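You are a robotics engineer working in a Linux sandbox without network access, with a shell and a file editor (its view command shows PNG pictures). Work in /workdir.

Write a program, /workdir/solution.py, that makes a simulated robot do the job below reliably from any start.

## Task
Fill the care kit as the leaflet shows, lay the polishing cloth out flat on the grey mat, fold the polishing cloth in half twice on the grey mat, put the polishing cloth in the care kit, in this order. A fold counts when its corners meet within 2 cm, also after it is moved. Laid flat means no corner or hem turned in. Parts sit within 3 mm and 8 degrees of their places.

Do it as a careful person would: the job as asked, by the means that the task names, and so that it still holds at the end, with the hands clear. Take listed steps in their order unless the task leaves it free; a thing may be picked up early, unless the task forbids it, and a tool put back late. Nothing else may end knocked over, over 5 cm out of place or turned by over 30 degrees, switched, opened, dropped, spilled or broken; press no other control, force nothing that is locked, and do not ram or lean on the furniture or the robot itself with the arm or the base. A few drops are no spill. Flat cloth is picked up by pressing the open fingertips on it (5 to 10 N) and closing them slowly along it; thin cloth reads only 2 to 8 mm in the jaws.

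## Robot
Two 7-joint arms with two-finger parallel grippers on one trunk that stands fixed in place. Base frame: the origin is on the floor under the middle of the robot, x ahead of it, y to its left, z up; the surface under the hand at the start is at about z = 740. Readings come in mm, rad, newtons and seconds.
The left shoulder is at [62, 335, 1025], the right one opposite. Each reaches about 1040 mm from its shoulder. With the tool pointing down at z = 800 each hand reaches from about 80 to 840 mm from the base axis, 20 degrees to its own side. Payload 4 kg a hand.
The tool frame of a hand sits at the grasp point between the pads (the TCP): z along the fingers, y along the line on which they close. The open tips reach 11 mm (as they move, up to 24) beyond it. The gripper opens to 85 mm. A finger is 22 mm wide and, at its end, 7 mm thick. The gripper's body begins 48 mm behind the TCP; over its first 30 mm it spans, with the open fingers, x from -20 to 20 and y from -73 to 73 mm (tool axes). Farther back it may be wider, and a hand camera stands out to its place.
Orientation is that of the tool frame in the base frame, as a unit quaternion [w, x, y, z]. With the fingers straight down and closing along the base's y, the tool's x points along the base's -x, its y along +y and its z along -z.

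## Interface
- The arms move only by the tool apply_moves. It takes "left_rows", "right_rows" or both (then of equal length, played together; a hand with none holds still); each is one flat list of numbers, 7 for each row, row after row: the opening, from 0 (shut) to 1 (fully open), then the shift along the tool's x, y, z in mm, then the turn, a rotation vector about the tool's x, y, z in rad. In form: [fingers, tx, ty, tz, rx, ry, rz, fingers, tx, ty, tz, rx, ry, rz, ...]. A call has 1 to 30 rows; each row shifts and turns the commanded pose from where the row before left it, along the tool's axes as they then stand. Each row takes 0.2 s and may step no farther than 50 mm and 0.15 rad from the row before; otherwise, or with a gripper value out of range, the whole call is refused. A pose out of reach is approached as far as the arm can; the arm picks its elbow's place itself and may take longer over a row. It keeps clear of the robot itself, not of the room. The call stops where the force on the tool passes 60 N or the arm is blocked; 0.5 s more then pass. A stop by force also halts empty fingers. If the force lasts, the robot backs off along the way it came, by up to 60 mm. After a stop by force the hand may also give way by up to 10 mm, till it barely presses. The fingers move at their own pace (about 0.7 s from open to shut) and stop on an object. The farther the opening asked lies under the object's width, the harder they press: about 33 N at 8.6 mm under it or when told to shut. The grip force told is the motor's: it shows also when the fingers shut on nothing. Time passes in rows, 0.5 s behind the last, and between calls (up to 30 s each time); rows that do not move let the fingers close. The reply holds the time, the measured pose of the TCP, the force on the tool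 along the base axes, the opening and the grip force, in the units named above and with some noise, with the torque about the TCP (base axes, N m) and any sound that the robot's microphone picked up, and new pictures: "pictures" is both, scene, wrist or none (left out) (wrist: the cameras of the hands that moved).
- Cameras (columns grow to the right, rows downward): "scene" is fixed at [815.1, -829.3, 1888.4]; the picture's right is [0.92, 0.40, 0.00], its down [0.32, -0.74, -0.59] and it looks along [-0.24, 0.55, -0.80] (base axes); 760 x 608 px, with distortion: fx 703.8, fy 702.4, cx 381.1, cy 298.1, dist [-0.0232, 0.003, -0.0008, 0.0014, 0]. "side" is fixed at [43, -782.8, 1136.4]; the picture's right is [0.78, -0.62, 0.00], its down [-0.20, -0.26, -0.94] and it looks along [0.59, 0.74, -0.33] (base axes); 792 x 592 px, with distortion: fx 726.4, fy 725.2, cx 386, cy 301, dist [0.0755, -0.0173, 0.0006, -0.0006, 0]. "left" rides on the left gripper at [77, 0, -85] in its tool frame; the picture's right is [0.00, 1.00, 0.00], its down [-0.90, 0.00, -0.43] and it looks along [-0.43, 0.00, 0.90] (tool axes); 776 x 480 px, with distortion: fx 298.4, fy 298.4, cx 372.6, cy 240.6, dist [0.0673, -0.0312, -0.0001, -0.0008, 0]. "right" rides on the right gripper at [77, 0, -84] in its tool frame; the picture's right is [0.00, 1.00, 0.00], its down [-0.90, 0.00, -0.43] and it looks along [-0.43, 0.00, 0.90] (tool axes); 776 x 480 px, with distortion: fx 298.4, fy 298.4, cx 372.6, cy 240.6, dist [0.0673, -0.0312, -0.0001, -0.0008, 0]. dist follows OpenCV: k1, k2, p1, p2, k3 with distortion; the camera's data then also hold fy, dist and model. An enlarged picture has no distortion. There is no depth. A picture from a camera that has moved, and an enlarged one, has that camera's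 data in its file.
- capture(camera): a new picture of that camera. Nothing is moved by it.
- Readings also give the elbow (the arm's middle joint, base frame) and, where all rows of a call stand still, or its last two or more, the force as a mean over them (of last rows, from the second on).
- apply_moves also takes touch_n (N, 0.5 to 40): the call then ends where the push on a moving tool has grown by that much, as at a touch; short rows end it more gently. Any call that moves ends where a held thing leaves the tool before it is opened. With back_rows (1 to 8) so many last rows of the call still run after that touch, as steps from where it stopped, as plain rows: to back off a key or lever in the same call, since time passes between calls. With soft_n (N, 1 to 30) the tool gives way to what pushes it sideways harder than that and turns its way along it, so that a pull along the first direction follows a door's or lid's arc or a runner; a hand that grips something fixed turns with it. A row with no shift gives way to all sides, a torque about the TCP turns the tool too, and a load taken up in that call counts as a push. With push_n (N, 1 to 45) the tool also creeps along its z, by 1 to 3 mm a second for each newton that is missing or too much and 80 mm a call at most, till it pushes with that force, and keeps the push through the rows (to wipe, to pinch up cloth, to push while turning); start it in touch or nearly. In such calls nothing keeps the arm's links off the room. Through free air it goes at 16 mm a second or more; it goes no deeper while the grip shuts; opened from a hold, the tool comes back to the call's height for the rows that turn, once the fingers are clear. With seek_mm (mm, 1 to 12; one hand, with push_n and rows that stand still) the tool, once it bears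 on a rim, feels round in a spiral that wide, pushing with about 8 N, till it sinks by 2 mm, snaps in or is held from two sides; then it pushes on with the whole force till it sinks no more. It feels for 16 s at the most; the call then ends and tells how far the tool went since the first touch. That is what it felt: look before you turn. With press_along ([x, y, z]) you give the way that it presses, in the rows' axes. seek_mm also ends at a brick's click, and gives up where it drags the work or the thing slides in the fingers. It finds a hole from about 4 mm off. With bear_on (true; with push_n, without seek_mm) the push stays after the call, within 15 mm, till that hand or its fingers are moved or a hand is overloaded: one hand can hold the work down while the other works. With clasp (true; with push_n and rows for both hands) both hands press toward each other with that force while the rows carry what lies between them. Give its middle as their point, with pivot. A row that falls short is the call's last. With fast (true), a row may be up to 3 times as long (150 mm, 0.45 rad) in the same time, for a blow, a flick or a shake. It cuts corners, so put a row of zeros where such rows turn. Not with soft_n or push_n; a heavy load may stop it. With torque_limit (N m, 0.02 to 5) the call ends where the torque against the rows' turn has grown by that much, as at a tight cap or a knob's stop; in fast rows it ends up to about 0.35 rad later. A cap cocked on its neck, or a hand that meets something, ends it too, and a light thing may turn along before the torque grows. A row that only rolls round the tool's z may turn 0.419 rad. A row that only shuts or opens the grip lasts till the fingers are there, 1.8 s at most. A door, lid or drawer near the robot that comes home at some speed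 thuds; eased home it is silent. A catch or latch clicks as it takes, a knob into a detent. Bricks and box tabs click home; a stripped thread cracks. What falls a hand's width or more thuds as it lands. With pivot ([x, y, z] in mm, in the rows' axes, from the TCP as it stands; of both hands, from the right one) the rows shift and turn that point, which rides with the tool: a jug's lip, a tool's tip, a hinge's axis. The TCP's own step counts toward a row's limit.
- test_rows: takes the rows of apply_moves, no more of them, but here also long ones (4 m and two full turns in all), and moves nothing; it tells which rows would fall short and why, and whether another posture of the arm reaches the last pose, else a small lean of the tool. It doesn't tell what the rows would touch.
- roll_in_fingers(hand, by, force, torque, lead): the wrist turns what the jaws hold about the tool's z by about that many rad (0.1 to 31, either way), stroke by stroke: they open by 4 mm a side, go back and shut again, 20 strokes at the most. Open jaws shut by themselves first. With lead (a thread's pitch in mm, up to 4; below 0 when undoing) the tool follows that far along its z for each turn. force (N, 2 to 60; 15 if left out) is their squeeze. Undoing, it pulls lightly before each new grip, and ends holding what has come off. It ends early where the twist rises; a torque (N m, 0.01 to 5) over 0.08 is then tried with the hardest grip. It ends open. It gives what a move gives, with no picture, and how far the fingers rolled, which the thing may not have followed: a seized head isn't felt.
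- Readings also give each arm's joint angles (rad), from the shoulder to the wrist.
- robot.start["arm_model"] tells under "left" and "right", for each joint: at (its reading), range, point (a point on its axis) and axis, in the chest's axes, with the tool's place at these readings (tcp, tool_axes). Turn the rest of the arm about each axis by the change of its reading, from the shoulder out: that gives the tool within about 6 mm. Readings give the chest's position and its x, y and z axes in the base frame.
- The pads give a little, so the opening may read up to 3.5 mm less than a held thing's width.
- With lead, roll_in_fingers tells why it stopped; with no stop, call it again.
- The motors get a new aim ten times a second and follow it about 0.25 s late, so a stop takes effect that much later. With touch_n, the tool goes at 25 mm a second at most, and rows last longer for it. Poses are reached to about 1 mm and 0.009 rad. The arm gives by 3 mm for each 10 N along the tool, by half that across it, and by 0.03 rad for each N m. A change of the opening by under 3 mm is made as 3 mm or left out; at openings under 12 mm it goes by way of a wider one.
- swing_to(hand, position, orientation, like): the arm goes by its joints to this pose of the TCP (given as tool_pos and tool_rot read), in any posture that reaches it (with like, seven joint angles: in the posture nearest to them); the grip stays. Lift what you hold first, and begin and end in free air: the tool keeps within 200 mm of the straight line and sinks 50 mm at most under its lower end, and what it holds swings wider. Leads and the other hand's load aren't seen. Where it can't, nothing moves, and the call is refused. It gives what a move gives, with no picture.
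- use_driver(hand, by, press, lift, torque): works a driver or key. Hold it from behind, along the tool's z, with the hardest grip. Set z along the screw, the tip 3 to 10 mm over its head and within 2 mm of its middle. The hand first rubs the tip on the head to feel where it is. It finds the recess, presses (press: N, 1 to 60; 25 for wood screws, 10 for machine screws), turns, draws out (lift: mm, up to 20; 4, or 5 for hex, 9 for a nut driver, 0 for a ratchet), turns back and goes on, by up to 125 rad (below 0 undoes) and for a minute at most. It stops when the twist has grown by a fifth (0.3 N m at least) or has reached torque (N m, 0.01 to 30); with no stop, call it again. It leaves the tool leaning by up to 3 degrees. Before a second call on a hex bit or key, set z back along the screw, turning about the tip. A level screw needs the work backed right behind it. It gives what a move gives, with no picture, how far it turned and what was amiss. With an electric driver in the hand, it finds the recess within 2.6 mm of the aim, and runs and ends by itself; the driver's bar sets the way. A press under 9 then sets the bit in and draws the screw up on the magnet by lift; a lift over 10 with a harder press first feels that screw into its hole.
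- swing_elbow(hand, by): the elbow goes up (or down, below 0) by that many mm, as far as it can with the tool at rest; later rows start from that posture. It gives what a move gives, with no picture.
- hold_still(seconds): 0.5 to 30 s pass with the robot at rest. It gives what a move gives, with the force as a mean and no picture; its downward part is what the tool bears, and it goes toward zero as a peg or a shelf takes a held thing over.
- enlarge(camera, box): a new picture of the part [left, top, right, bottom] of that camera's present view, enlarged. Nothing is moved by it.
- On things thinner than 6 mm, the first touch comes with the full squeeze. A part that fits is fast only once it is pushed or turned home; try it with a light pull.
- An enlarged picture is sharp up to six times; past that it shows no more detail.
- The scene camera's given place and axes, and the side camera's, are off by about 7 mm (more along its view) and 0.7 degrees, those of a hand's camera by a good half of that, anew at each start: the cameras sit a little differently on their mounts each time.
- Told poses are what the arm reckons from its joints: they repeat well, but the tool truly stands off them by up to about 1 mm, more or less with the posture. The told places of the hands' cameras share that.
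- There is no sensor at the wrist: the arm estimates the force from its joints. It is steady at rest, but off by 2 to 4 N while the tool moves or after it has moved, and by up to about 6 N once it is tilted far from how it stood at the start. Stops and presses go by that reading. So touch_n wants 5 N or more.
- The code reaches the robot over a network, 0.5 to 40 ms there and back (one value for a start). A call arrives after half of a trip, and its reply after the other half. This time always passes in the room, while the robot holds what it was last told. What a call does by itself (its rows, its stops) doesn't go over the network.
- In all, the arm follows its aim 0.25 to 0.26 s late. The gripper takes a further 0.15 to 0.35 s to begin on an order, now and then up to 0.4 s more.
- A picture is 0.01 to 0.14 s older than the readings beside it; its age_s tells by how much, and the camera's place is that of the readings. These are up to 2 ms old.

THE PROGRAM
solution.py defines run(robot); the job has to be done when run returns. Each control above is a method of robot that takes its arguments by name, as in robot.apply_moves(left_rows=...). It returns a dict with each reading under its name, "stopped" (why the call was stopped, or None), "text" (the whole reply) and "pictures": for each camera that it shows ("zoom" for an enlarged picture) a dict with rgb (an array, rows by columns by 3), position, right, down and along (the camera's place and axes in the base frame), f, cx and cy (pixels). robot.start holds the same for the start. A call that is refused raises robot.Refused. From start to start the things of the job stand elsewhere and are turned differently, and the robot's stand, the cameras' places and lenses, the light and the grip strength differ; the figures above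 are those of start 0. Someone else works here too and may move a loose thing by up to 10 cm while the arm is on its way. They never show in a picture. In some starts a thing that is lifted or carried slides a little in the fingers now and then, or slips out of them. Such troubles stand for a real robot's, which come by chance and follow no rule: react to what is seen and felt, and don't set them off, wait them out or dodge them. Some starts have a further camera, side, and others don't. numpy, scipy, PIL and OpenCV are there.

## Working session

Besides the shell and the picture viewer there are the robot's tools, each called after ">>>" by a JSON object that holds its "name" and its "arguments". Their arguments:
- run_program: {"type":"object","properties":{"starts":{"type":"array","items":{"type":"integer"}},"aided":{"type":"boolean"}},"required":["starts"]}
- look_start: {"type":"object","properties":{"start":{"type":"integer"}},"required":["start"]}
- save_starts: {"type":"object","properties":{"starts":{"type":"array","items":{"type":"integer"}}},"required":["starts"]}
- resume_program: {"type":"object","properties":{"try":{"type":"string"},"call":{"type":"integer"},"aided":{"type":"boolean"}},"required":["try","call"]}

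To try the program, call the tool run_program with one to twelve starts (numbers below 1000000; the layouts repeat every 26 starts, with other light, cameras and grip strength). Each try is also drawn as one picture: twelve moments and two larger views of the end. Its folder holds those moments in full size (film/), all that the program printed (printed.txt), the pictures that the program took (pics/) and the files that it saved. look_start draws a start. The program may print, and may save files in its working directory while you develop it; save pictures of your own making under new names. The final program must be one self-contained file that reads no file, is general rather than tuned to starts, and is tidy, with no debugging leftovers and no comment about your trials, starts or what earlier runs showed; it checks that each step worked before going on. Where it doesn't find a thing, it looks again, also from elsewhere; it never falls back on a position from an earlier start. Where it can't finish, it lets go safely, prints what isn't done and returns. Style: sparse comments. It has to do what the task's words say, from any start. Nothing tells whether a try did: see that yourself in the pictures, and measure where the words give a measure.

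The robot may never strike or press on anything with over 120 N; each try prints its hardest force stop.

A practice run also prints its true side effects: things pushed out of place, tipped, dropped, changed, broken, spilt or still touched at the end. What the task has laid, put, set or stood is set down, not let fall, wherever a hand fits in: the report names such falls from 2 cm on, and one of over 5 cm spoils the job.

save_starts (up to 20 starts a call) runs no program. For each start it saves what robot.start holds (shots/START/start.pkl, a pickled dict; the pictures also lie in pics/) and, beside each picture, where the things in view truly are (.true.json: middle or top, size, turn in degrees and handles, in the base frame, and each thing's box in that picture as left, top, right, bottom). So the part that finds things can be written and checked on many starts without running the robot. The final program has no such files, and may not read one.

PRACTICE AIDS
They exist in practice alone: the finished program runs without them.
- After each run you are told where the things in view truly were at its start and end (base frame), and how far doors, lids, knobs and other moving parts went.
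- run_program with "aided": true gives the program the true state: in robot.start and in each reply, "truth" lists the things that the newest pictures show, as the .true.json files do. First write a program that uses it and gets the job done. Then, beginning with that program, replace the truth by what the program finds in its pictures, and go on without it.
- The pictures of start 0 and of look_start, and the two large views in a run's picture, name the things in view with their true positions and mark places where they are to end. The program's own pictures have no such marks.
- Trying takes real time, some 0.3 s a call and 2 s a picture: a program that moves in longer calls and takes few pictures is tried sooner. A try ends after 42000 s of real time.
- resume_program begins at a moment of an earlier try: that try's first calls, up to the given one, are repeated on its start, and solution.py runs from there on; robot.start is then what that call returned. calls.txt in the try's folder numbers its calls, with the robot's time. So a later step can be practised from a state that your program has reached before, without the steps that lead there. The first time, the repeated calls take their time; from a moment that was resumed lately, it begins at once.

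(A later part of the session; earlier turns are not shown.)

```bash
cd /workdir; cat src/a_base.py src/b_view.py src/c_site.py src/d_part_sight.py
```

```text
"""Fill the care kit, spread the polishing cloth, fold it twice and lay it in the kit."""
import contextlib
import math
import re
from collections import namedtuple

import cv2
import numpy as np
from scipy import ndimage
from scipy.optimize import least_squares, minimize
from scipy.spatial.transform import Rotation

HANDS = ("left", "right")
SIDE = {"left": 1, "right": -1}
TABLE = 740.0
UP = np.array([0.0, 0.0, 1.0])


class Trouble(Exception):
    """A step that could not be done."""


def vec(*values):
    return np.array(values, float)


def norm(v):
    return float(np.linalg.norm(v))


def unit(v):
    return v / max(norm(v), 1e-9)


def level(p, z=0.0):
    return vec(p[0], p[1], z)


def heading(degrees):
    return vec(math.cos(math.radians(degrees)), math.sin(math.radians(degrees)), 0)


def bearing(v):
    return math.degrees(math.atan2(v[1], v[0]))


def wrap(angle, period=360):
    return (angle + period / 2) % period - period / 2


def turn(axis, degrees):
    return Rotation.from_rotvec(unit(axis) * math.radians(degrees)).as_matrix()


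def aim(azimuth=0.0, lean=0.0):
    """Tool axes with the camera on the azimuth side and the fingers leaning that way."""
    return Rotation.from_euler("ZY", [azimuth, -lean], degrees=True).as_matrix() @ np.diag([1.0, -1.0, -1.0])


def tip_length(width):
    return math.sqrt(57.15 ** 2 - (width / 2 - 6) ** 2) - 32.83


def circle(count):
    angles = np.arange(count) * 2 * math.pi / count
    return np.stack([np.cos(angles), np.sin(angles), np.zeros(count)], 1)


# ---------------------------------------------------------------- pictures

class View:
    """A picture with its camera; `mount` is the camera's (shared, refined) mounting error."""

    def __init__(self, picture, mount, tool=None):
        self.rgb = np.asarray(picture["rgb"], np.float32)
        self.focal = vec(picture["f"], picture.get("fy", picture["f"]))
        self.centre = vec(picture["cx"], picture["cy"])
        self.dist = vec(*picture.get("dist", [0] * 5))
        self.told_place = vec(*picture["position"])
        self.told_axes = np.array([picture[k] for k in ("right", "down", "along")], float).T
        self.mount = mount
        self.clear = np.ones(self.rgb.shape[:2], np.float32)
        if tool is not None:
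            self.hide_hand(*tool)

    def pose(self, mount=None):
        mount = self.mount if mount is None else mount
        return (self.told_place + self.told_axes @ mount[:3],
                self.told_axes @ Rotation.from_rotvec(mount[3:] / 300).as_matrix())

    def distort(self, x, y):
        k1, k2, p1, p2, k3 = self.dist
        r2 = np.minimum(x * x + y * y, 2.6)
        gain = 1 + r2 * (k1 + r2 * (k2 + r2 * k3))
        return (x * gain + 2 * p1 * x * y + p2 * (r2 + 2 * x * x),
                y * gain + p1 * (r2 + 2 * y * y) + 2 * p2 * x * y)

    def project(self, points):
        place, axes = self.pose()
        q = (points - place) @ axes
        depth = np.maximum(q[..., 2], 1.0)
        x, y = np.clip(q[..., 0] / depth, -20, 20), np.clip(q[..., 1] / depth, -20, 20)
        return np.stack(self.distort(x, y), -1) * self.focal + self.centre

    def rays(self, pixels):
        seen = (pixels - self.centre) / self.focal
        ideal = seen.copy()
        for _ in range(12):
            ideal += seen - np.stack(self.distort(ideal[..., 0], ideal[..., 1]), -1)
        return np.concatenate([ideal, np.ones_like(ideal[..., :1])], -1)

    def hit(self, rays, z, mount=None):
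        place, axes = self.pose(mount)
        way = rays @ axes.T
        return place + way * ((z - place[2]) / np.minimum(way[..., 2], -1e-3))[..., None]

    def pixel_size(self, points):
        place, axes = self.pose()
        return (points - place) @ axes[:, 2] / self.focal[0]

    def sample(self, image, points):
        """Values of an image of this view at a 2-D array of points in the room."""
        uv = self.project(points).astype(np.float32)
        return cv2.remap(image, uv[..., 0], uv[..., 1], cv2.INTER_LINEAR, borderValue=0)

    def hide(self, corners):
        outline = cv2.convexHull(np.clip(self.project(corners), -3000, 3000).astype(np.int32))
        cv2.fillConvexPoly(self.clear, outline, 0.0)

    def hide_hand(self, place, axes, width):
        tip, half = tip_length(width), width / 2
        boxes = [(22, -45, 45, -75, -50)]
        for s in (1, -1):
            boxes += [(13, s * (half - 1.5), s * (half + 10), tip - 42, tip + 1.5),
                      (16, s * (half - 1.5), s * (half + 20), tip - 62, tip - 36),
                      (18, s * max(half - 18, 0), s * (half + 30), -75, tip - 54)]
        for x, y0, y1, z0, z1 in boxes:
            self.hide(place + np.array([[a, b, c] for a in (-x, x) for b in (y0, y1) for c in (z0, z1)]) @ axes.T)


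class Chart:
    """A level grid of points; rows run along `yaw`, columns to the left of it."""

    def __init__(self, centre, half, cell, yaw=0.0):
        self.cell, self.ahead, self.left = cell, heading(yaw), heading(yaw + 90)
        self.origin = centre - self.ahead * half[0] - self.left * half[1]
        self.points = self.place(*np.mgrid[:int(2 * half[0] / cell) + 1, :int(2 * half[1] / cell) + 1])

    def place(self, row, col):
        return self.origin + self.cell * (np.multiply.outer(row, self.ahead) + np.multiply.outer(col, self.left))


def peak(image):
    return np.unravel_index(np.argmax(image), image.shape)


# ---------------------------------------------------------------- mat, kit, calibration

MAT_HALF = 200.0
INSERT_TOP, INSERT_HALF = TABLE + 20, (38.0, 108.0)
KIT_FLOOR, KIT_RIM = TABLE + 5, TABLE + 26
SOCKETS = np.array([[0, 81.5, 14.5], [0, 25.7, 22.5], [0, -34.0, 16.5], [0, -83.8, 9.5]])   # x, y, radius


class Frame(namedtuple("Frame", "x y yaw")):
    """A level frame on the table."""

    def at(self, x=0.0, y=0.0, z=TABLE):
        return vec(self.x, self.y, z) + heading(self.yaw) * x + heading(self.yaw + 90) * y

    def local(self, points):
        d = points - vec(self.x, self.y, 0)
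        return np.stack([d @ heading(self.yaw), d @ heading(self.yaw + 90)], -1)


def find_mat(views):
    """The grey square: the place where all sides step up to the brighter table."""
    best, n = (0, None), 100
    for yaw in range(-20, 21, 2):
        chart = Chart(vec(640, 0, TABLE), (480, 560), MAT_HALF * 2 / n, yaw)
        score = 0
        for view in views:
            tone = np.log(view.sample(view.rgb.max(2), chart.points) + 10)
            clear = cv2.erode(view.sample(view.clear, chart.points), np.ones((5, 5))) > 0.99
            for axis in (0, 1):
                step = (np.roll(tone, -2, axis) - np.roll(tone, 2, axis)) * clear
                down, up = (ndimage.uniform_filter1d(1.0 * ((s > 0.18) & (s < 0.8)), n - 6, 1 - axis) for s in (-step, step))
                score += np.roll(down, n // 2, axis) + np.roll(up, -n // 2, axis) * (0.4, 1)[axis]
        score = ndimage.gaussian_filter(score, 2.5)
        score = score[n // 2:-n // 2, n // 2:-n // 2] / len(views)
        if score.max() > best[0]:
            row, col = peak(score)
            best = score.max(), Frame(*chart.place(row + n // 2, col + n // 2)[:2], yaw)
    return best[1] if best[0] > 0.7 else None


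def find_kit(view, near, half, yaws=range(-30, 31, 5), empty=range(4)):
    """The light insert with its dark, empty sockets in the dark tray."""
    cell = 2.0
    x, y = np.mgrid[-90:INSERT_HALF[0] + 25:cell, -INSERT_HALF[1] - 24:INSERT_HALF[1] + 25:cell]
    model = np.float32((abs(x) < INSERT_HALF[0]) & (abs(y) < INSERT_HALF[1]))
    model[(x > INSERT_HALF[0] + 6) | (abs(y) > INSERT_HALF[1] + 6)] = 0.7
    for i, (sx, sy, radius) in enumerate(SOCKETS):
        model[np.hypot(x - sx, y - sy) < radius] = 0 if i in empty else 0.4
    model = cv2.GaussianBlur(model, (0, 0), 1)
    layers, best = np.dstack([view.rgb[..., :2].min(2), view.clear]), (0, None)
    for yaw in yaws:
        chart = Chart(level(near, INSERT_TOP), (half[0] + 90, half[1] + 132), cell, yaw)
        tone, clear = np.moveaxis(view.sample(layers, chart.points), 2, 0)
        tone = np.where(clear > 0.99, tone, np.float32(0.7 * layers[..., 0].mean()))
        score = cv2.matchTemplate(tone + np.float32(np.indices(tone.shape).sum(0) % 2), model, cv2.TM_CCOEFF_NORMED)
        if score.max() > best[0]:
            row, col = peak(score)
            best = score.max(), Frame(*chart.place(row - x[0, 0] / cell, col - y[0, 0] / cell)[:2], yaw)
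    return best[1] if best[0] > 0.55 else None


def mat_outline():
    """Edge points with their normals, which point to the brighter side; the leaflet may hide the far edge."""
    along = np.arange(-175, 176, 10.0)[:, None]
    normals = np.repeat(circle(4)[1:], len(along), 0)
    return normals * MAT_HALF + np.tile(along, (3, 1)) * np.cross(UP, normals) + UP * TABLE, normals


def kit_outline(empty=range(4)):
    along = np.arange(-95, 96, 6.0)[:, None] * vec(0, 1, 0)
    points, normals = [along + vec(-INSERT_HALF[0], 0, 0)], [np.tile(vec(1, 0, 0), (len(along), 1))]
    for x, y, radius in SOCKETS[list(empty)]:
        normals.append(circle(int(radius * 1.6)))
        points.append(vec(x, y, 0) + normals[-1] * radius)
    return np.vstack(points) + UP * INSERT_TOP, np.vstack(normals)


def trace_edges(view, frame, outline, span):
    """Looks for the dark-to-bright step along each normal; gives the rays to those found."""
    axes = turn(UP, frame.yaw)
    points, normals = outline[0] @ axes.T + frame.at(z=0), outline[1] @ axes.T
    size = view.pixel_size(points)
    pitch = np.maximum(size / 2, span / 24)
    steps = np.arange(-30, 31)
    line = points[:, None] + normals[:, None] * (pitch[:, None] * steps)[..., None]
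    tone = view.sample(view.rgb[..., 0], line)
    slope = ndimage.gaussian_filter1d(tone, 1.6, axis=1, order=1)
    reach = np.ceil(span / pitch)[:, None]
    k = np.argmax(np.where(abs(steps) <= reach, slope, -1e3), 1)
    rows = np.arange(len(k))
    a, b, c = (slope[rows, k + i] for i in (-1, 0, 1))
    dark, bright = tone[rows, k - 4], tone[rows, k + 4]
    clear = np.where(abs(steps) <= reach + 4, view.sample(view.clear, line), 1).min(1) > 0.99
    good = clear & (size > 0) & (b > a) & (b >= c) & (bright > 1.2 * dark + 5)
    offset = (steps[k] + (a - c) / np.minimum(2 * (a - 2 * b + c), -1e-6)) * pitch
    found = points + normals * offset[:, None]
    return view.rays(view.project(found[good])), outline[0][good], outline[1][good], size[good]


def edge_errors(view, frame, edges, mount=None):
    rays, points, normals, size = edges
    seen = frame.local(view.hit(rays, points[:, 2], mount))
    return ((seen - points[:, :2]) * normals[:, :2]).sum(1) / size


def calibrate(views, mounts, mat, kit):
    """Fits the mat, the kit and both hand cameras' mounting errors to the edges in all views."""
    outlines = mat_outline(), kit_outline()
    x = vec(*mounts["left"], *mounts["right"], *mat, *kit, 0, 0)
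    for spans in ((26, 10), (14, 7), (8, 5), (4, 2.5), (3, 2)):
        frames = Frame(*x[12:15]), Frame(*x[15:18])
        traces = [(HANDS.index(hand), view, i, trace_edges(view, frames[i], outlines[i], spans[i]))
                  for hand, view in views for i in (0, 1)]

        def errors(x):
            found = [edge_errors(view, Frame(*x[12 + 3 * i:15 + 3 * i]), edges, x[6 * h:6 * h + 6]) - x[18 + i] * (spans[0] < 5)
                     for h, view, i, edges in traces]
            return np.concatenate(found + [x[:12] / 6, x[18:]])

        fit = least_squares(errors, x, loss="cauchy", f_scale=spans[0] / 9, max_nfev=30)
        x = fit.x
        mounts["left"][:], mounts["right"][:] = x[:6], x[6:12]
    return Frame(*x[12:15]), Frame(*x[15:18]), float(np.median(abs(fit.fun)))


def fit_kit(views, guess, empty):
    """The kit's frame near the guess, or None if the insert's edge and the empty sockets are not there."""
    outline, kit = kit_outline(empty), guess
    for span in (7, 3, 2):
        traces = [(view, trace_edges(view, kit, outline, span)) for view in views]

        def errors(x):
            return np.concatenate([edge_errors(view, Frame(*x), edges) for view, edges in traces] + [(x - guess) / 4])

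        kit = Frame(*least_squares(errors, vec(*kit), loss="cauchy", f_scale=span / 3).x)
    found = np.concatenate([edges[2] for _, edges in traces])
    across = abs(outline[1][:, 1]) > 0.5
    return kit if len(found) > 20 and (abs(found[:, 1]) > 0.5).sum() >= 0.4 * across.sum() else None


def track_kit(views, kit, empty):
    """The kit is loose, so it is sought anew if it is not where it was."""
    found = fit_kit(views, kit, empty) if len(empty) else None
    for view in views:
        if found is None:
            guess = find_kit(view, kit.at(), (130, 130), kit.yaw + np.arange(-24, 25, 4), empty)
            found = guess and fit_kit(views, guess, empty)
    return found


# ---------------------------------------------------------------- seeing the parts

OWN, TRIM, ANY = 1, 2, 3        # a band shows the part's own colour, its trim, or either
SURE = 0.56                     # a match this good needs no further look

Part = namedtuple("Part", "name colour radius height grip bands")       # bands: from, to, lower and upper radius, kind
Sighting = namedtuple("Sighting", "foot axis score")

PARTS = (Part("cleaner bottle", "blue", 14, 72, 30, ((0, 17, 14, 14, OWN), (17, 42, 14, 14, ANY), (42, 48, 14, 14, OWN),
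                                                    (48, 52, 14, 10, OWN), (52, 72, 8, 8, TRIM))),
         Part("polish tin", "red", 22, 29, 21, ((0, 19.5, 21.5, 21.5, TRIM), (19.5, 29, 22, 22, OWN), (29, 29.1, 16, 16, ANY))),
         Part("black loupe", "black", 16, 34, 21, ((0, 12, 16, 16, OWN), (12, 26, 16, 13, OWN), (26, 30, 13.2, 13.2, TRIM),
                                                  (30, 34, 13, 13, OWN), (34, 34.1, 11, 11, ANY))),
         Part("link tube", "green", 9, 58, 30, ((0, 46, 8.7, 8.7, TRIM), (46, 58, 9, 9, OWN))))
LENS = Part("loupe's lens", "grey", 11, 34, 21, ((31, 31.1, 11, 11, OWN),))
RING = Part("loupe's ring", "gold", 13, 34, 21, ((26, 30, 13.2, 13.2, OWN), (30, 34, 13, 13, TRIM)))


def ramp(values, low, high):
    return np.clip((values - low) / (high - low), 0, 1).astype(np.float32)


def square(half):
    return np.ones((int(half) * 2 + 1,) * 2)


def edge_directions(image):
    """The gradients of all channels, with their angles doubled so that a step's sign does not matter."""
    down, right = np.gradient(image, axis=(0, 1))
    return np.square(right + 1j * down).sum(2)


def evidence(view, part, near, kit=None):
    """Four layers: how much each pixel looks like the part's own colour and like its trim, and the edges' directions."""
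    rgb = cv2.GaussianBlur(view.rgb, (0, 0), 0.7)
    grey = rgb[(rgb.min(2) > 0.72 * rgb.max(2)) & (rgb.max(2) > 70) & (rgb.max(2) < 245)]
    if len(grey):
        rgb = rgb / np.median(grey / grey.mean(1, keepdims=True), 0)
    (r, g, b), top = np.moveaxis(rgb, 2, 0), rgb.max(2) + 10
    scale = 1 / max(view.pixel_size(near), 0.25)
    if part.colour in ("black", "gold"):
        ground = np.minimum(cv2.morphologyEx(top, cv2.MORPH_CLOSE, square(24 * scale)), 0.68 * np.percentile(top, 90))
        own = ramp(1 - top / ground, 0.2, 0.45) * ramp(np.minimum(r - b, np.minimum(b - r + 0.42 * top, 2 * (r - g))) / top, -0.3, -0.2)
        for x, y, radius in SOCKETS if kit else ():
            cv2.fillConvexPoly(own, np.int32(view.project(kit.at(x, y, INSERT_TOP) + circle(24) * (radius + 2))), 0)
        yellow = ramp(yellowness(rgb), 0.1, 0.3) * ramp(top / np.percentile(top, 90), 0.3, 0.42)
        trim = (yellow - cv2.morphologyEx(yellow, cv2.MORPH_OPEN, square(5 * scale))) * cv2.dilate(own, square(4 * scale))
        own, trim = (own, trim) if part.colour == "black" else (trim, 0 * own)
    else:
        own = {"blue": ramp(np.minimum(g - r - 0.35 * (b - r), 0.35 * (b - r)) / top, 0.02, 0.08),
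               "red": ramp((r - g - 0.6 * abs(g - b)) / top, 0.1, 0.26), "green": ramp((g - np.maximum(r, b)) / top, 0.06, 0.24),
               "grey": ramp(np.log(np.minimum(top, b + 10)), 3.4, 5)}[part.colour]
        trim = ramp(np.log(rgb.min(2) + 10), 4.3, 5.3)
    edges = edge_directions(np.log(rgb + 10))
    edges /= abs(edges) + 0.001
    return np.float32(np.dstack([own, trim, edges.real, edges.imag]) * view.clear[..., None])


def mark_height(part):
    bands = [band for band in part.bands if band[4] == OWN]
    return (bands[0][0] + bands[-1][1]) / 2


def sink(part, axis):
    """How far the part reaches below the middle of its foot."""
    return part.radius * math.hypot(*axis[:2]) - min(0, part.height * axis[2])


class Matcher:
    """Scores poses of a part near a point by drawing it into patches of the views; weights: own colour, trim, outline."""

    CELL, HALF = 0.7, 128

    def __init__(self, part, views, maps, point, weights, border=5):
        self.part, self.weights, self.margin, self.patches = part, weights, square(border / self.CELL), []
        for view, layers in zip(views, maps):
            if view.pixel_size(point) > 0 and view.sample(view.clear, point[None, None])[0, 0] > 0.99:
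                zoom = view.pixel_size(point) / self.CELL
                offset = self.HALF - view.project(point) * zoom
                cut = [cv2.warpAffine(image, np.c_[np.eye(2) * zoom, offset], (2 * self.HALF,) * 2) for image in (layers, view.clear)]
                self.patches.append((view, zoom, offset, *cut))
        self.count = max(len(self.patches), min(len(views), 2))

    def templates(self, foot, axis):
        """For each patch: its view, zoom and layers, and the weights that the pose gives them in a box."""
        side = unit(np.cross(axis, vec(0.6, 0.7, 0.39)))
        ring, bands = circle(24) @ np.array([side, np.cross(axis, side), axis]), np.array(self.part.bands)
        rings = foot + bands[:, :2, None, None] * axis + bands[:, 2:4, None, None] * ring
        for view, zoom, offset, layers, clear in self.patches:
            pixels = np.clip(view.project(rings) * zoom + offset, 10, 2 * self.HALF - 11)
            low, high = np.int32(pixels.min((0, 1, 2))) - 9, np.int32(pixels.max((0, 1, 2))) + 10
            box = np.s_[low[1]:high[1], low[0]:high[0]]
            drawn, along = np.zeros(clear[box].shape, np.uint8), (view.pose()[0] - foot) @ axis
            for i in np.argsort(-abs(bands[:, 0] - along) - abs(bands[:, 1] - along) + 1e-3 * bands[:, 0] * np.sign(along - bands[:, 0])):
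                cv2.fillConvexPoly(drawn, cv2.convexHull(np.int32((pixels[i] - low) * 16).reshape(-1, 2)), int(bands[i, 4]), cv2.LINE_4, 4)
            regions = [[region * clear[box] for region in (drawn == kind, cv2.dilate(drawn & kind, self.margin) > drawn & kind)] for kind in (OWN, TRIM)]
            contrasts = [inside / (inside.sum() + 40) - around / (around.sum() + 40) for inside, around in regions]
            rim = edge_directions(cv2.GaussianBlur(np.float32(drawn > 0), (0, 0), 1)[..., None]) * clear[box]
            rim /= abs(rim).sum() + 1e-3
            yield view, zoom, layers, box, np.dstack([*contrasts, rim.real, rim.imag]) * np.float32(self.weights)[[0, 1, 2, 2]]

    def score(self, foot, axis):
        return sum(np.vdot(layers[box], weights) for _, _, layers, box, weights in self.templates(foot, axis)) / self.count

    def scan(self, mark, axis):
        """The best place near the mark for the part with that axis, on the table or a little above it."""
        foot = level(mark - axis * mark_height(self.part), TABLE + sink(self.part, axis))
        shifts = np.moveaxis(np.mgrid[-26:27:2.0, -26:27:2.0, 0:22:7.0], 0, -1).reshape(1, -1, 3)
        middle, scores = foot + axis * self.part.height / 2, -0.002 * shifts[..., 2]
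        for view, zoom, layers, box, weights in self.templates(foot, axis):
            uv = np.float32((view.project(middle + shifts) - view.project(middle)) * zoom + (box[1].start, box[0].start))
            scores += cv2.remap(cv2.matchTemplate(layers, weights, cv2.TM_CCORR), uv, None, cv2.INTER_LINEAR) / self.count
        return Sighting(foot + shifts[0, scores.argmax()], axis, scores.max())

    def fit(self, foot, axis, freedom=3):
        """Refines the coloured middle's x and y, then z, then the axis; a part rests on or above the table."""
        mark = foot + axis * mark_height(self.part)

        def pose(x):
            x = np.pad(x, (0, 6 - freedom))
            way = Rotation.from_rotvec(x[3:] / 20).apply(axis)
            foot = mark + x[:3] - way * mark_height(self.part)
            return foot + UP * max(0, TABLE + sink(self.part, way) - foot[2]), way

        def cost(x):
            foot, way = pose(x)
            return 0.002 * (foot[2] - sink(self.part, way) - TABLE) - self.score(foot, way)

        fit = minimize(cost, np.zeros(freedom), method="Nelder-Mead", options={
            "initial_simplex": np.eye(freedom + 1, freedom) * 3 - 0.5, "xatol": 0.15, "fatol": 0.003, "maxfev": 40 * freedom})
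        return Sighting(*pose(fit.x), -fit.fun)


def candidates(part, views, maps, centre, half, count=5):
    """Points in the room at which two views show a patch of the part's colour, or one view does just over the table."""
    chart, best, heights = Chart(level(centre), half, 3.0), 0, 0
    sizes = [max(view.pixel_size(level(centre, TABLE)), 0.5) for view in views]
    patches = [cv2.erode(cv2.dilate(layers[..., 0], square(11 / size)), square(8 / size)) * (0.4 + 0.6 * cv2.dilate(layers[..., 1], square(24 / size)))
               for layers, size in zip(maps, sizes)]
    for z in TABLE + np.arange(10, 70, 10):
        second, first = np.sort([view.sample(image, chart.points + UP * z) for view, image in zip(views, patches)], 0)[-2:]
        patch = second + first * 3 / (z - TABLE)
        score = cv2.GaussianBlur(patch, (0, 0), part.radius / 4.5) - cv2.GaussianBlur(patch, (0, 0), part.radius / 1.8)
        heights, best = np.where(score > best, z, heights), np.maximum(score, best)
    rows, cols = np.nonzero((best == ndimage.maximum_filter(best, 13)) & (best > 0.03))
    order = np.argsort(-best[rows, cols])[:count]
    return [chart.place(row, col) + UP * heights[row, col] for row, col in zip(rows[order], cols[order])]


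def locate(part, views, centre, half, kit):
    """Where and how the part stands or lies, or None."""
    maps = [evidence(view, part, level(centre, TABLE + 20), kit) for view in views]
    best = Sighting(None, None, 0.0)
    for mark in candidates(part, views, maps, centre, half):
        matcher = Matcher(part, views, maps, mark, (0.4, 0.25, 0.35) if part.colour == "black" else (0.55, 0.1, 0.35))
        guesses = sorted((matcher.scan(mark, axis) for axis in (UP, -UP, *circle(18))), key=lambda guess: -guess.score)
        fits = [matcher.fit(guess.foot, guess.axis, 3 if guess.axis[2] else 6) for guess in guesses[:3] if guess.score > 0.85 * guesses[0].score > 0.15]
        fits += [matcher.fit(fit.foot, fit.axis, 6) for fit in fits if fit.axis[2] == 1 and (fit.score < SURE or fit.foot[2] > TABLE + 3)]
        best = max([best, *fits], key=lambda seen: seen.score)
        if best.score > SURE:
            break
    return best if best.score > 0.36 else None


def telltale(part, for_black):
    """What shows of a part among dark fingers or sockets: all above the insert, but of the black loupe only a bright detail."""
    depth = INSERT_TOP - KIT_FLOOR
    bands = [(max(band[0], depth), *band[1:]) for band in part.bands if band[1] > depth]
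    return for_black if part.colour == "black" else part._replace(bands=bands)


def foot_in_hand(part, view, foot, ahead):
    """Where the held part's foot is, near where it is due."""
    model = telltale(part, LENS)
    rise = UP * mark_height(model)
    matcher = Matcher(model, [view], [evidence(view, model, foot + rise)], foot + rise, (0.85, 0, 0), 2)
    start = max((foot + ahead * shift for shift in range(-12, 13)), key=lambda place: matcher.score(place, UP))
    return matcher.fit(start, UP, 2).foot


def is_seated(part, views, foot):
    """The part stands upright in the socket whose floor is at the foot."""
    model = telltale(part, RING)
    mark = foot + UP * mark_height(model)
    matcher = Matcher(model, views, [evidence(view, model, mark) for view in views], mark, (0.85, 0, 0), 2)
    found = matcher.fit(foot, UP)
    free = matcher.fit(found.foot, UP, 6)
    is_seated.last = found.foot - foot, round(found.score, 2), round(free.score, 2), round(math.degrees(math.acos(min(1, free.axis[2]))))
    wedged = model is not RING and free.score > found.score + 0.06 and free.axis[2] < 0.98
    return (found.score > (0.1 if model is RING else 0.4) and not wedged
            and norm(level(found.foot - foot)) < 5 and abs(found.foot[2] - foot[2]) < 6)
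```

```bash
cd /workdir; cat src/e_cloth_sight.py src/f_arms.py src/i_run.py
```

```text
# ---------------------------------------------------------------- seeing the cloth

CLOTH, CLOTH_SIZE = TABLE + 1, 300.0

Tip = namedtuple("Tip", "place index angle inward")


def yellowness(rgb):
    return (rgb[..., :2].min(2) - rgb[..., 2]) / (rgb.max(2) + 10)


def cloth_mask(views, chart):
    """Where every view that has a clear look shows yellow."""
    least = np.full(chart.points.shape[:2], np.inf)
    for view in views:
        tone = view.sample(yellowness(cv2.GaussianBlur(view.rgb, (0, 0), 0.7)), chart.points)
        least = np.minimum(least, np.where(view.sample(view.clear, chart.points) > 0.99, tone, np.inf))
    least[np.isinf(least)] = 0
    disc = cv2.getStructuringElement(cv2.MORPH_ELLIPSE, (11, 11))
    core = cv2.dilate(cv2.erode(np.uint8(least > 0.36), np.ones((3, 3))), disc, iterations=2)
    return cv2.morphologyEx(core & (least > 0.2), cv2.MORPH_CLOSE, disc)


class Outline:
    """The cloth's rim as seen from above: a point every millimetre, counter-clockwise."""

    def __init__(self, views, centre, azimuth=0.0):
        chart = Chart(centre, (340, 460), 1.0)
        mask = cloth_mask(views, chart)
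        self.inside = chart.points[cv2.distanceTransform(mask, cv2.DIST_L2, 3) > 22] - UP
        rims = cv2.findContours(mask, cv2.RETR_EXTERNAL, cv2.CHAIN_APPROX_NONE)[0]
        rim = max(rims, key=cv2.contourArea, default=None)
        self.area = 0.0 if rim is None else cv2.contourArea(rim) / CLOTH_SIZE ** 2
        if self.area < 0.04:
            raise Trouble("the cloth is not to be seen")
        rim = ndimage.gaussian_filter1d(rim[:, 0].astype(float), 1.2, axis=0, mode="wrap")
        points = chart.place(rim[:, 1], rim[:, 0]) - UP
        if np.cross(points, np.roll(points, -1, 0))[:, 2].sum() < 0:
            points = points[::-1]
        run = np.cumsum(np.linalg.norm(points - np.roll(points, 1, 0), axis=1))
        self.points = np.stack([np.interp(np.arange(int(run[-1])), run, p, period=run[-1]) for p in points.T], 1)
        self.centre = self.points.mean(0)

        # Sides and corners of the box-like shape, from the far left corner round by the left side.
        self.azimuth = azimuth + wrap(cv2.minAreaRect(self.points[:, :2].astype(np.float32))[2] - azimuth, 90)
        ends = [self.extreme(self.azimuth + 45 + 90 * k) for k in range(4)]
        self.corners = self.points[ends]
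        self.sides = [self.between(a, b) for a, b in zip(ends, np.roll(ends, -1))]
        self.lengths = np.linalg.norm(self.corners - np.roll(self.corners, -1, 0), axis=1)

    def extreme(self, azimuth):
        return int(np.argmax(self.points @ heading(azimuth)))

    def along(self, index, steps):
        return unit(self.points[(index + steps) % len(self.points)] - self.points[index])

    def between(self, first, last):
        return np.roll(self.points, -first, 0)[:(last - first) % len(self.points) + 1]

    def middle(self, side):
        points = self.sides[side]
        return points[len(points) // 2]

    def tips(self, scale=18):
        ahead, behind = (np.roll(self.points, s, 0) - self.points for s in (-scale, scale))
        angle = np.degrees(np.arctan2(np.cross(ahead, behind)[:, 2], (ahead * behind).sum(1))) % 360
        sharpest = ndimage.minimum_filter1d(angle, 2 * scale, mode="wrap")
        return [Tip(self.points[i], i, angle[i], unit(unit(ahead[i]) + unit(behind[i])))
                for i in np.flatnonzero((angle == sharpest) & (angle < 128))]

    def breadth(self, tip):
        """The angle that the rim makes well behind a tip; a corner that lies doubled is narrow."""
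        ways = [self.points[(tip.index + 90 * s) % len(self.points)] - self.points[(tip.index + 15 * s) % len(self.points)] for s in (-1, 1)]
        return (bearing(ways[0]) - bearing(ways[1])) % 360

    def ends(self, ahead):
        """Left and right end of the far (1) or near (-1) edge; a ripple's tip stands out ahead, not aside."""
        return [self.points[self.extreme(self.azimuth + SIDE[hand] * (90 - 28 * ahead))] for hand in HANDS]

    def line(self, side):
        """A point on the side's middle part and the unit vector along it."""
        points = self.sides[side]
        points = points[len(points) // 5:len(points) - len(points) // 5]
        return points.mean(0), unit(np.arange(len(points)) @ (points - points.mean(0)))

    def is_open(self):
        """All four corners are out; ripples may remain."""
        return self.area > 0.83 and self.lengths.min() > 225

    def is_sharp(self, corner):
        return any(tip.angle < 112 and norm(tip.place - self.corners[corner]) < 5 for tip in self.tips())

    def is_flat(self):
        return self.area > 0.92 and self.lengths.min() > 277 and all(map(self.is_sharp, range(4)))

    def is_strip(self):
        """Halves that miss each other make the shape longer or wider."""
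        return self.area > 0.44 and 280 < self.lengths[::2].min() and (self.lengths < (313, 158, 313, 158)).all()

    def is_square(self):
        return 0.21 < self.area < 0.266 and 122 < self.lengths.min() and self.lengths.max() < 161


# ---------------------------------------------------------------- motion

SHOULDER = {"left": vec(62, 335, 1025), "right": vec(62, -335, 1025)}
WRIST, WRIST_RANGE = 309.5, (285, 706)
EASY_JOINTS = [-0.3, 0.5, -0.8, 1.8, 0.6, 0.9, -0.9]
PATIENCE = 1300.0

Pose = namedtuple("Pose", "place axes width", defaults=(None, None, None))


class Blocked(Trouble):
    """A move was stopped by force or fell short."""


class Slipped(Trouble):
    """What was held is no longer in the fingers."""


def touching(point, axes, width=0.0):
    """The pose that puts the lowest edge of the fingertips at the point."""
    rise = 11 * abs(axes[2, 0]) + (width / 2 + 5) * abs(axes[2, 1])
    shift = level(axes[:, 0]) * 6 * np.clip(axes[2, 0] * 4, -1, 1)
    return Pose(point - axes[:, 2] * tip_length(width) + UP * rise + shift, axes, width)


def stretch(hand, pose):
    return norm(pose.place - WRIST * pose.axes[:, 2] - SHOULDER[hand])


def in_reach(hand, pose):
    return WRIST_RANGE[0] < stretch(hand, pose) < WRIST_RANGE[1]


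def least_lean(hand, point, azimuth, least):
    return next((lean for lean in range(least, 60, 2) if stretch(hand, touching(point, aim(azimuth, lean))) < WRIST_RANGE[1]), 60)


class Arms:
    """Moves the hands through legs: dicts of hand -> Pose, with optional "step" (mm a row) and "rows"."""

    def __init__(self, robot):
        self.robot, self.reply, self.attempts = robot, robot.start, 0
        self.mounts = {hand: np.zeros(6) for hand in HANDS}
        self.goal = {hand: self.pose(hand) for hand in HANDS}

    def read(self, hand, name):
        return self.reply[f"{hand}_{name}"]

    def pose(self, hand):
        w, x, y, z = self.read(hand, "tool_rot")
        return Pose(vec(*self.read(hand, "tool_pos")), Rotation.from_quat([x, y, z, w]).as_matrix(),
                    min(self.read(hand, "grip_width"), 85.0))

    def moved(self, hand, shift, width=None):
        return Pose(self.goal[hand].place + shift, None, width)

    def split(self, legs, step):
        now = {hand: self.goal[hand] for hand in HANDS if any(hand in leg for leg in legs)}
        path = []
        for leg in legs:
            end = {hand: Pose(*(a if b is None else b for a, b in zip(now[hand], leg.get(hand, Pose())))) for hand in now}
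            spin = {hand: Rotation.from_matrix(now[hand].axes.T @ end[hand].axes).as_rotvec() for hand in now}
            count = math.ceil(max([leg.get("rows", 1)] + [norm(v) / 0.14 for v in spin.values()]
                                  + [norm(end[hand].place - now[hand].place) / leg.get("step", step) for hand in now]))
            for s in np.arange(1, count + 1) / count:
                path.append({hand: Pose(a.place + (end[hand].place - a.place) * s,
                                        a.axes @ Rotation.from_rotvec(spin[hand] * s).as_matrix(),
                                        a.width + (end[hand].width - a.width) * s) for hand, a in now.items()})
            now = end
        return path

    def rows(self, path):
        rows = {}
        for hand in path[0]:
            last, flat = self.goal[hand], []
            for pose in (entry[hand] for entry in path):
                flat += [np.clip(pose.width / 85, 0, 1), *(last.axes.T @ (pose.place - last.place)),
                         *Rotation.from_matrix(last.axes.T @ pose.axes).as_rotvec()]
                last = pose
            rows[hand + "_rows"] = [float(v) for v in flat]
        return rows

    def resync(self, hands, exact):
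        """Takes the measured pose for the commanded one; unless exact, only where they clearly differ."""
        for hand in hands:
            goal, now = self.goal[hand], self.pose(hand)
            turned = Rotation.from_matrix(goal.axes.T @ now.axes).magnitude() > 0.015
            self.goal[hand] = Pose(now.place, now.axes if exact or turned else goal.axes, goal.width)

    def go(self, *legs, step=45.0, holding=(), **options):
        """Plays the legs; True if they ran to the end, False if a touch ended them."""
        path, setbacks = self.split(legs, step), 0
        while path:
            batch = path[:30]
            self.reply = self.robot.apply_moves(**self.rows(batch), **options)
            self.goal.update(batch[-1])
            stopped = self.reply["stopped"] or ""
            short = re.search(r"out of reach.*?row (\d+)", self.reply["text"])
            if stopped or short or "push_n" in options:
                self.resync(batch[0], "now the measured" in self.reply["text"])
            row = re.search(r"row (\d+)", stopped) or short
            if stopped and row:
                for hand, pose in batch[min(int(row[1]), len(batch)) - 1].items():
                    self.goal[hand] = self.goal[hand]._replace(width=pose.width)
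            for hand in holding:
                if not self.holds(hand):
                    raise Slipped(f"the {hand} hand lost its hold")
            if stopped and "left the tool" not in stopped:
                if "touch_n" in options or "push_n" in options:
                    return False
                raise Blocked(stopped)
            if not row:
                path = path[30:]
                continue
            setbacks += 1
            if setbacks > 6:
                raise Blocked("a pose is out of reach")
            path = path[int(row[1]) - bool(stopped):]
            if path:
                path = self.split([path[0]], step) + path[1:]
        return True

    def holds(self, hand):
        """Shut fingers hold cloth if they stand apart at all; fingers round a part, if they press."""
        return 0.8 < self.read(hand, "grip_width") < 16 if self.goal[hand].width < 1 else self.read(hand, "finger_force") > 4

    def release(self):
        """Lowers what is still held until it bears on something, opens the hands and lifts them."""
        for hand in HANDS:
            if self.holds(hand):
                self.go({hand: Pose(level(self.goal[hand].place, TABLE + 25)), "step": 6}, touch_n=6)
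            if self.goal[hand].width < 85:
                self.go({hand: Pose(width=min(85, self.pose(hand).width + 14)), "rows": 4}, *self.risen(hand))

    def risen(self, *hands, height=125):
        """The leg, if one is needed, that lifts the hands clear of the things on the table."""
        places = {hand: self.goal[hand].place for hand in hands}
        leg = {hand: Pose(level(place, TABLE + height)) for hand, place in places.items() if place[2] < TABLE + height - 5}
        return [{**leg, "step": 25}] if leg else []

    def check_time(self):
        """Ends a loop of attempts that leads nowhere."""
        self.attempts += 1
        if self.attempts > 150 or self.reply["t"] > PATIENCE:
            raise Trouble("too many attempts have failed")

    def tension(self):
        return (self.read("right", "contact_force")[1] - self.read("left", "contact_force")[1]) / 2

    def look(self, *legs, free=True, **options):
        """Moves, lets the arms settle and gives the views of the hands that moved."""
        hands = [hand for hand in HANDS if any(hand in leg for leg in legs)]
        path = self.split(legs + ({hands[0]: Pose()},), options.pop("step", 45.0))
        if len(path) > 30:
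            self.go(*path[:-1], **options)
            path = path[-1:]
        self.go(*path, pictures="wrist", **options)
        self.resync([hand for hand in hands if free and norm(self.pose(hand).place - self.goal[hand].place) > 2], False)
        pictures = self.reply["pictures"]
        return {hand: View(pictures.get(hand) or self.robot.capture(camera=hand)["pictures"][hand],
                           self.mounts[hand], self.pose(hand)) for hand in hands}

    def at_ease(self, hand):
        """The elbow is up or a little out, and neither shoulder nor wrist is bent backward."""
        now, joints = self.pose(hand), self.read(hand, "joint angles")
        line = unit(now.place - WRIST * now.axes[:, 2] - SHOULDER[hand])
        out, elbow = unit(np.cross(UP, line)), self.read(hand, "elbow") - SHOULDER[hand]
        swivel = math.degrees(math.atan2(SIDE[hand] * elbow @ out, elbow @ np.cross(line, out)))
        return -15 < swivel < 45 and joints[1] > 0 and joints[5] > 0 and abs(joints[6] - EASY_JOINTS[6]) < 2

    def swing(self, hand, pose):
        """Takes the arm to the pose in its easy posture; False where it can't get there that way."""
        x, y, z, w = Rotation.from_matrix(pose.axes).as_quat().tolist()
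        try:
            self.reply = self.robot.swing_to(hand=hand, position=pose.place.tolist(), orientation=[w, x, y, z], like=EASY_JOINTS)
        except self.robot.Refused:
            return False
        self.goal[hand] = self.goal[hand]._replace(place=pose.place, axes=pose.axes)
        if self.reply["stopped"]:
            self.resync([hand], True)
        return not self.reply["stopped"]

    def ease(self):
        for hand in HANDS:
            if not self.at_ease(hand) and not self.swing(hand, self.goal[hand]):
                with contextlib.suppress(self.robot.Refused):
                    self.reply = self.robot.swing_elbow(hand=hand, by=400)

    def facing(self, hand, azimuth):
        """Legs that roll the upright hand to the azimuth by the way that unwinds the wrist."""
        now = bearing(self.goal[hand].axes[:, 0])
        wound = -SIDE[hand] * math.degrees(self.read(hand, "joint angles")[6])
        change = min((wrap(azimuth - now) + k for k in (0, 360, -360)), key=lambda c: abs(wound + c))
        return [{hand: Pose(None, aim(now + change * s))} for s in (0.5, 1)]


# ---------------------------------------------------------------- the job

def survey(arms):
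    """Finds the mat and the kit and calibrates the hand cameras on them; gives both and the views taken."""
    for x, y, z in ((520, 230, 330), (580, 150, 380), (480, 320, 300), (600, 280, 400)):
        high = {hand: Pose(vec(x, SIDE[hand] * y, TABLE + z), aim(0, 28), 85) for hand in HANDS}
        for hand in HANDS:
            if not arms.swing(hand, high[hand]):
                arms.go({hand: Pose(level(arms.goal[hand].place, TABLE + 320))}, *arms.facing(hand, 0))
        views = arms.look(high)
        mat, kit = find_mat(list(views.values())), find_kit(views["right"], vec(700, -300, 0), (250, 250))
        if mat is None or kit is None:
            continue
        views = list(views.items())
        for azimuth, y, z in ((-60, 40, 230), (60, -20, 150)):
            views += arms.look({"right": Pose(kit.at(-110, y, TABLE + 150), aim(azimuth, 25)),
                                "left": Pose(mat.at(-110, 200 + azimuth, TABLE + z), aim(-azimuth, 25))}).items()
        mat, kit, error = calibrate(views, arms.mounts, mat, kit)
        if error < 0.8:
            return mat, kit, [view for _, view in views]
    raise Trouble("the mat and the kit are not to be seen")


def run(robot):
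    arms, packer, folder = Arms(robot), None, None
    try:
        mat, kit, views = survey(arms)
        packer = Packer(arms, mat, kit, views)
        packer.fill()
        folder = Folder(arms, mat, packer.kit)
        folder.put_away()
        packer.kit = folder.kit
        packer.check_sockets(PARTS)
        packer.fill()
    except (Trouble, robot.Refused) as trouble:
        print("Stopped:", trouble)
        with contextlib.suppress(Trouble, robot.Refused):
            arms.release()
    with contextlib.suppress(Trouble, robot.Refused):
        arms.go(*arms.risen(*HANDS, height=200))
    missing = [f"seat the {part.name}" for part in PARTS if not packer or part not in packer.seated]
    missing += ("lay the cloth flat", "fold it once", "fold it again", "put it in the kit")[folder.stage if folder else 0:]
    print("Not done: " + "; ".join(missing) if missing else "The kit is filled, and the cloth lies folded in it.")
```

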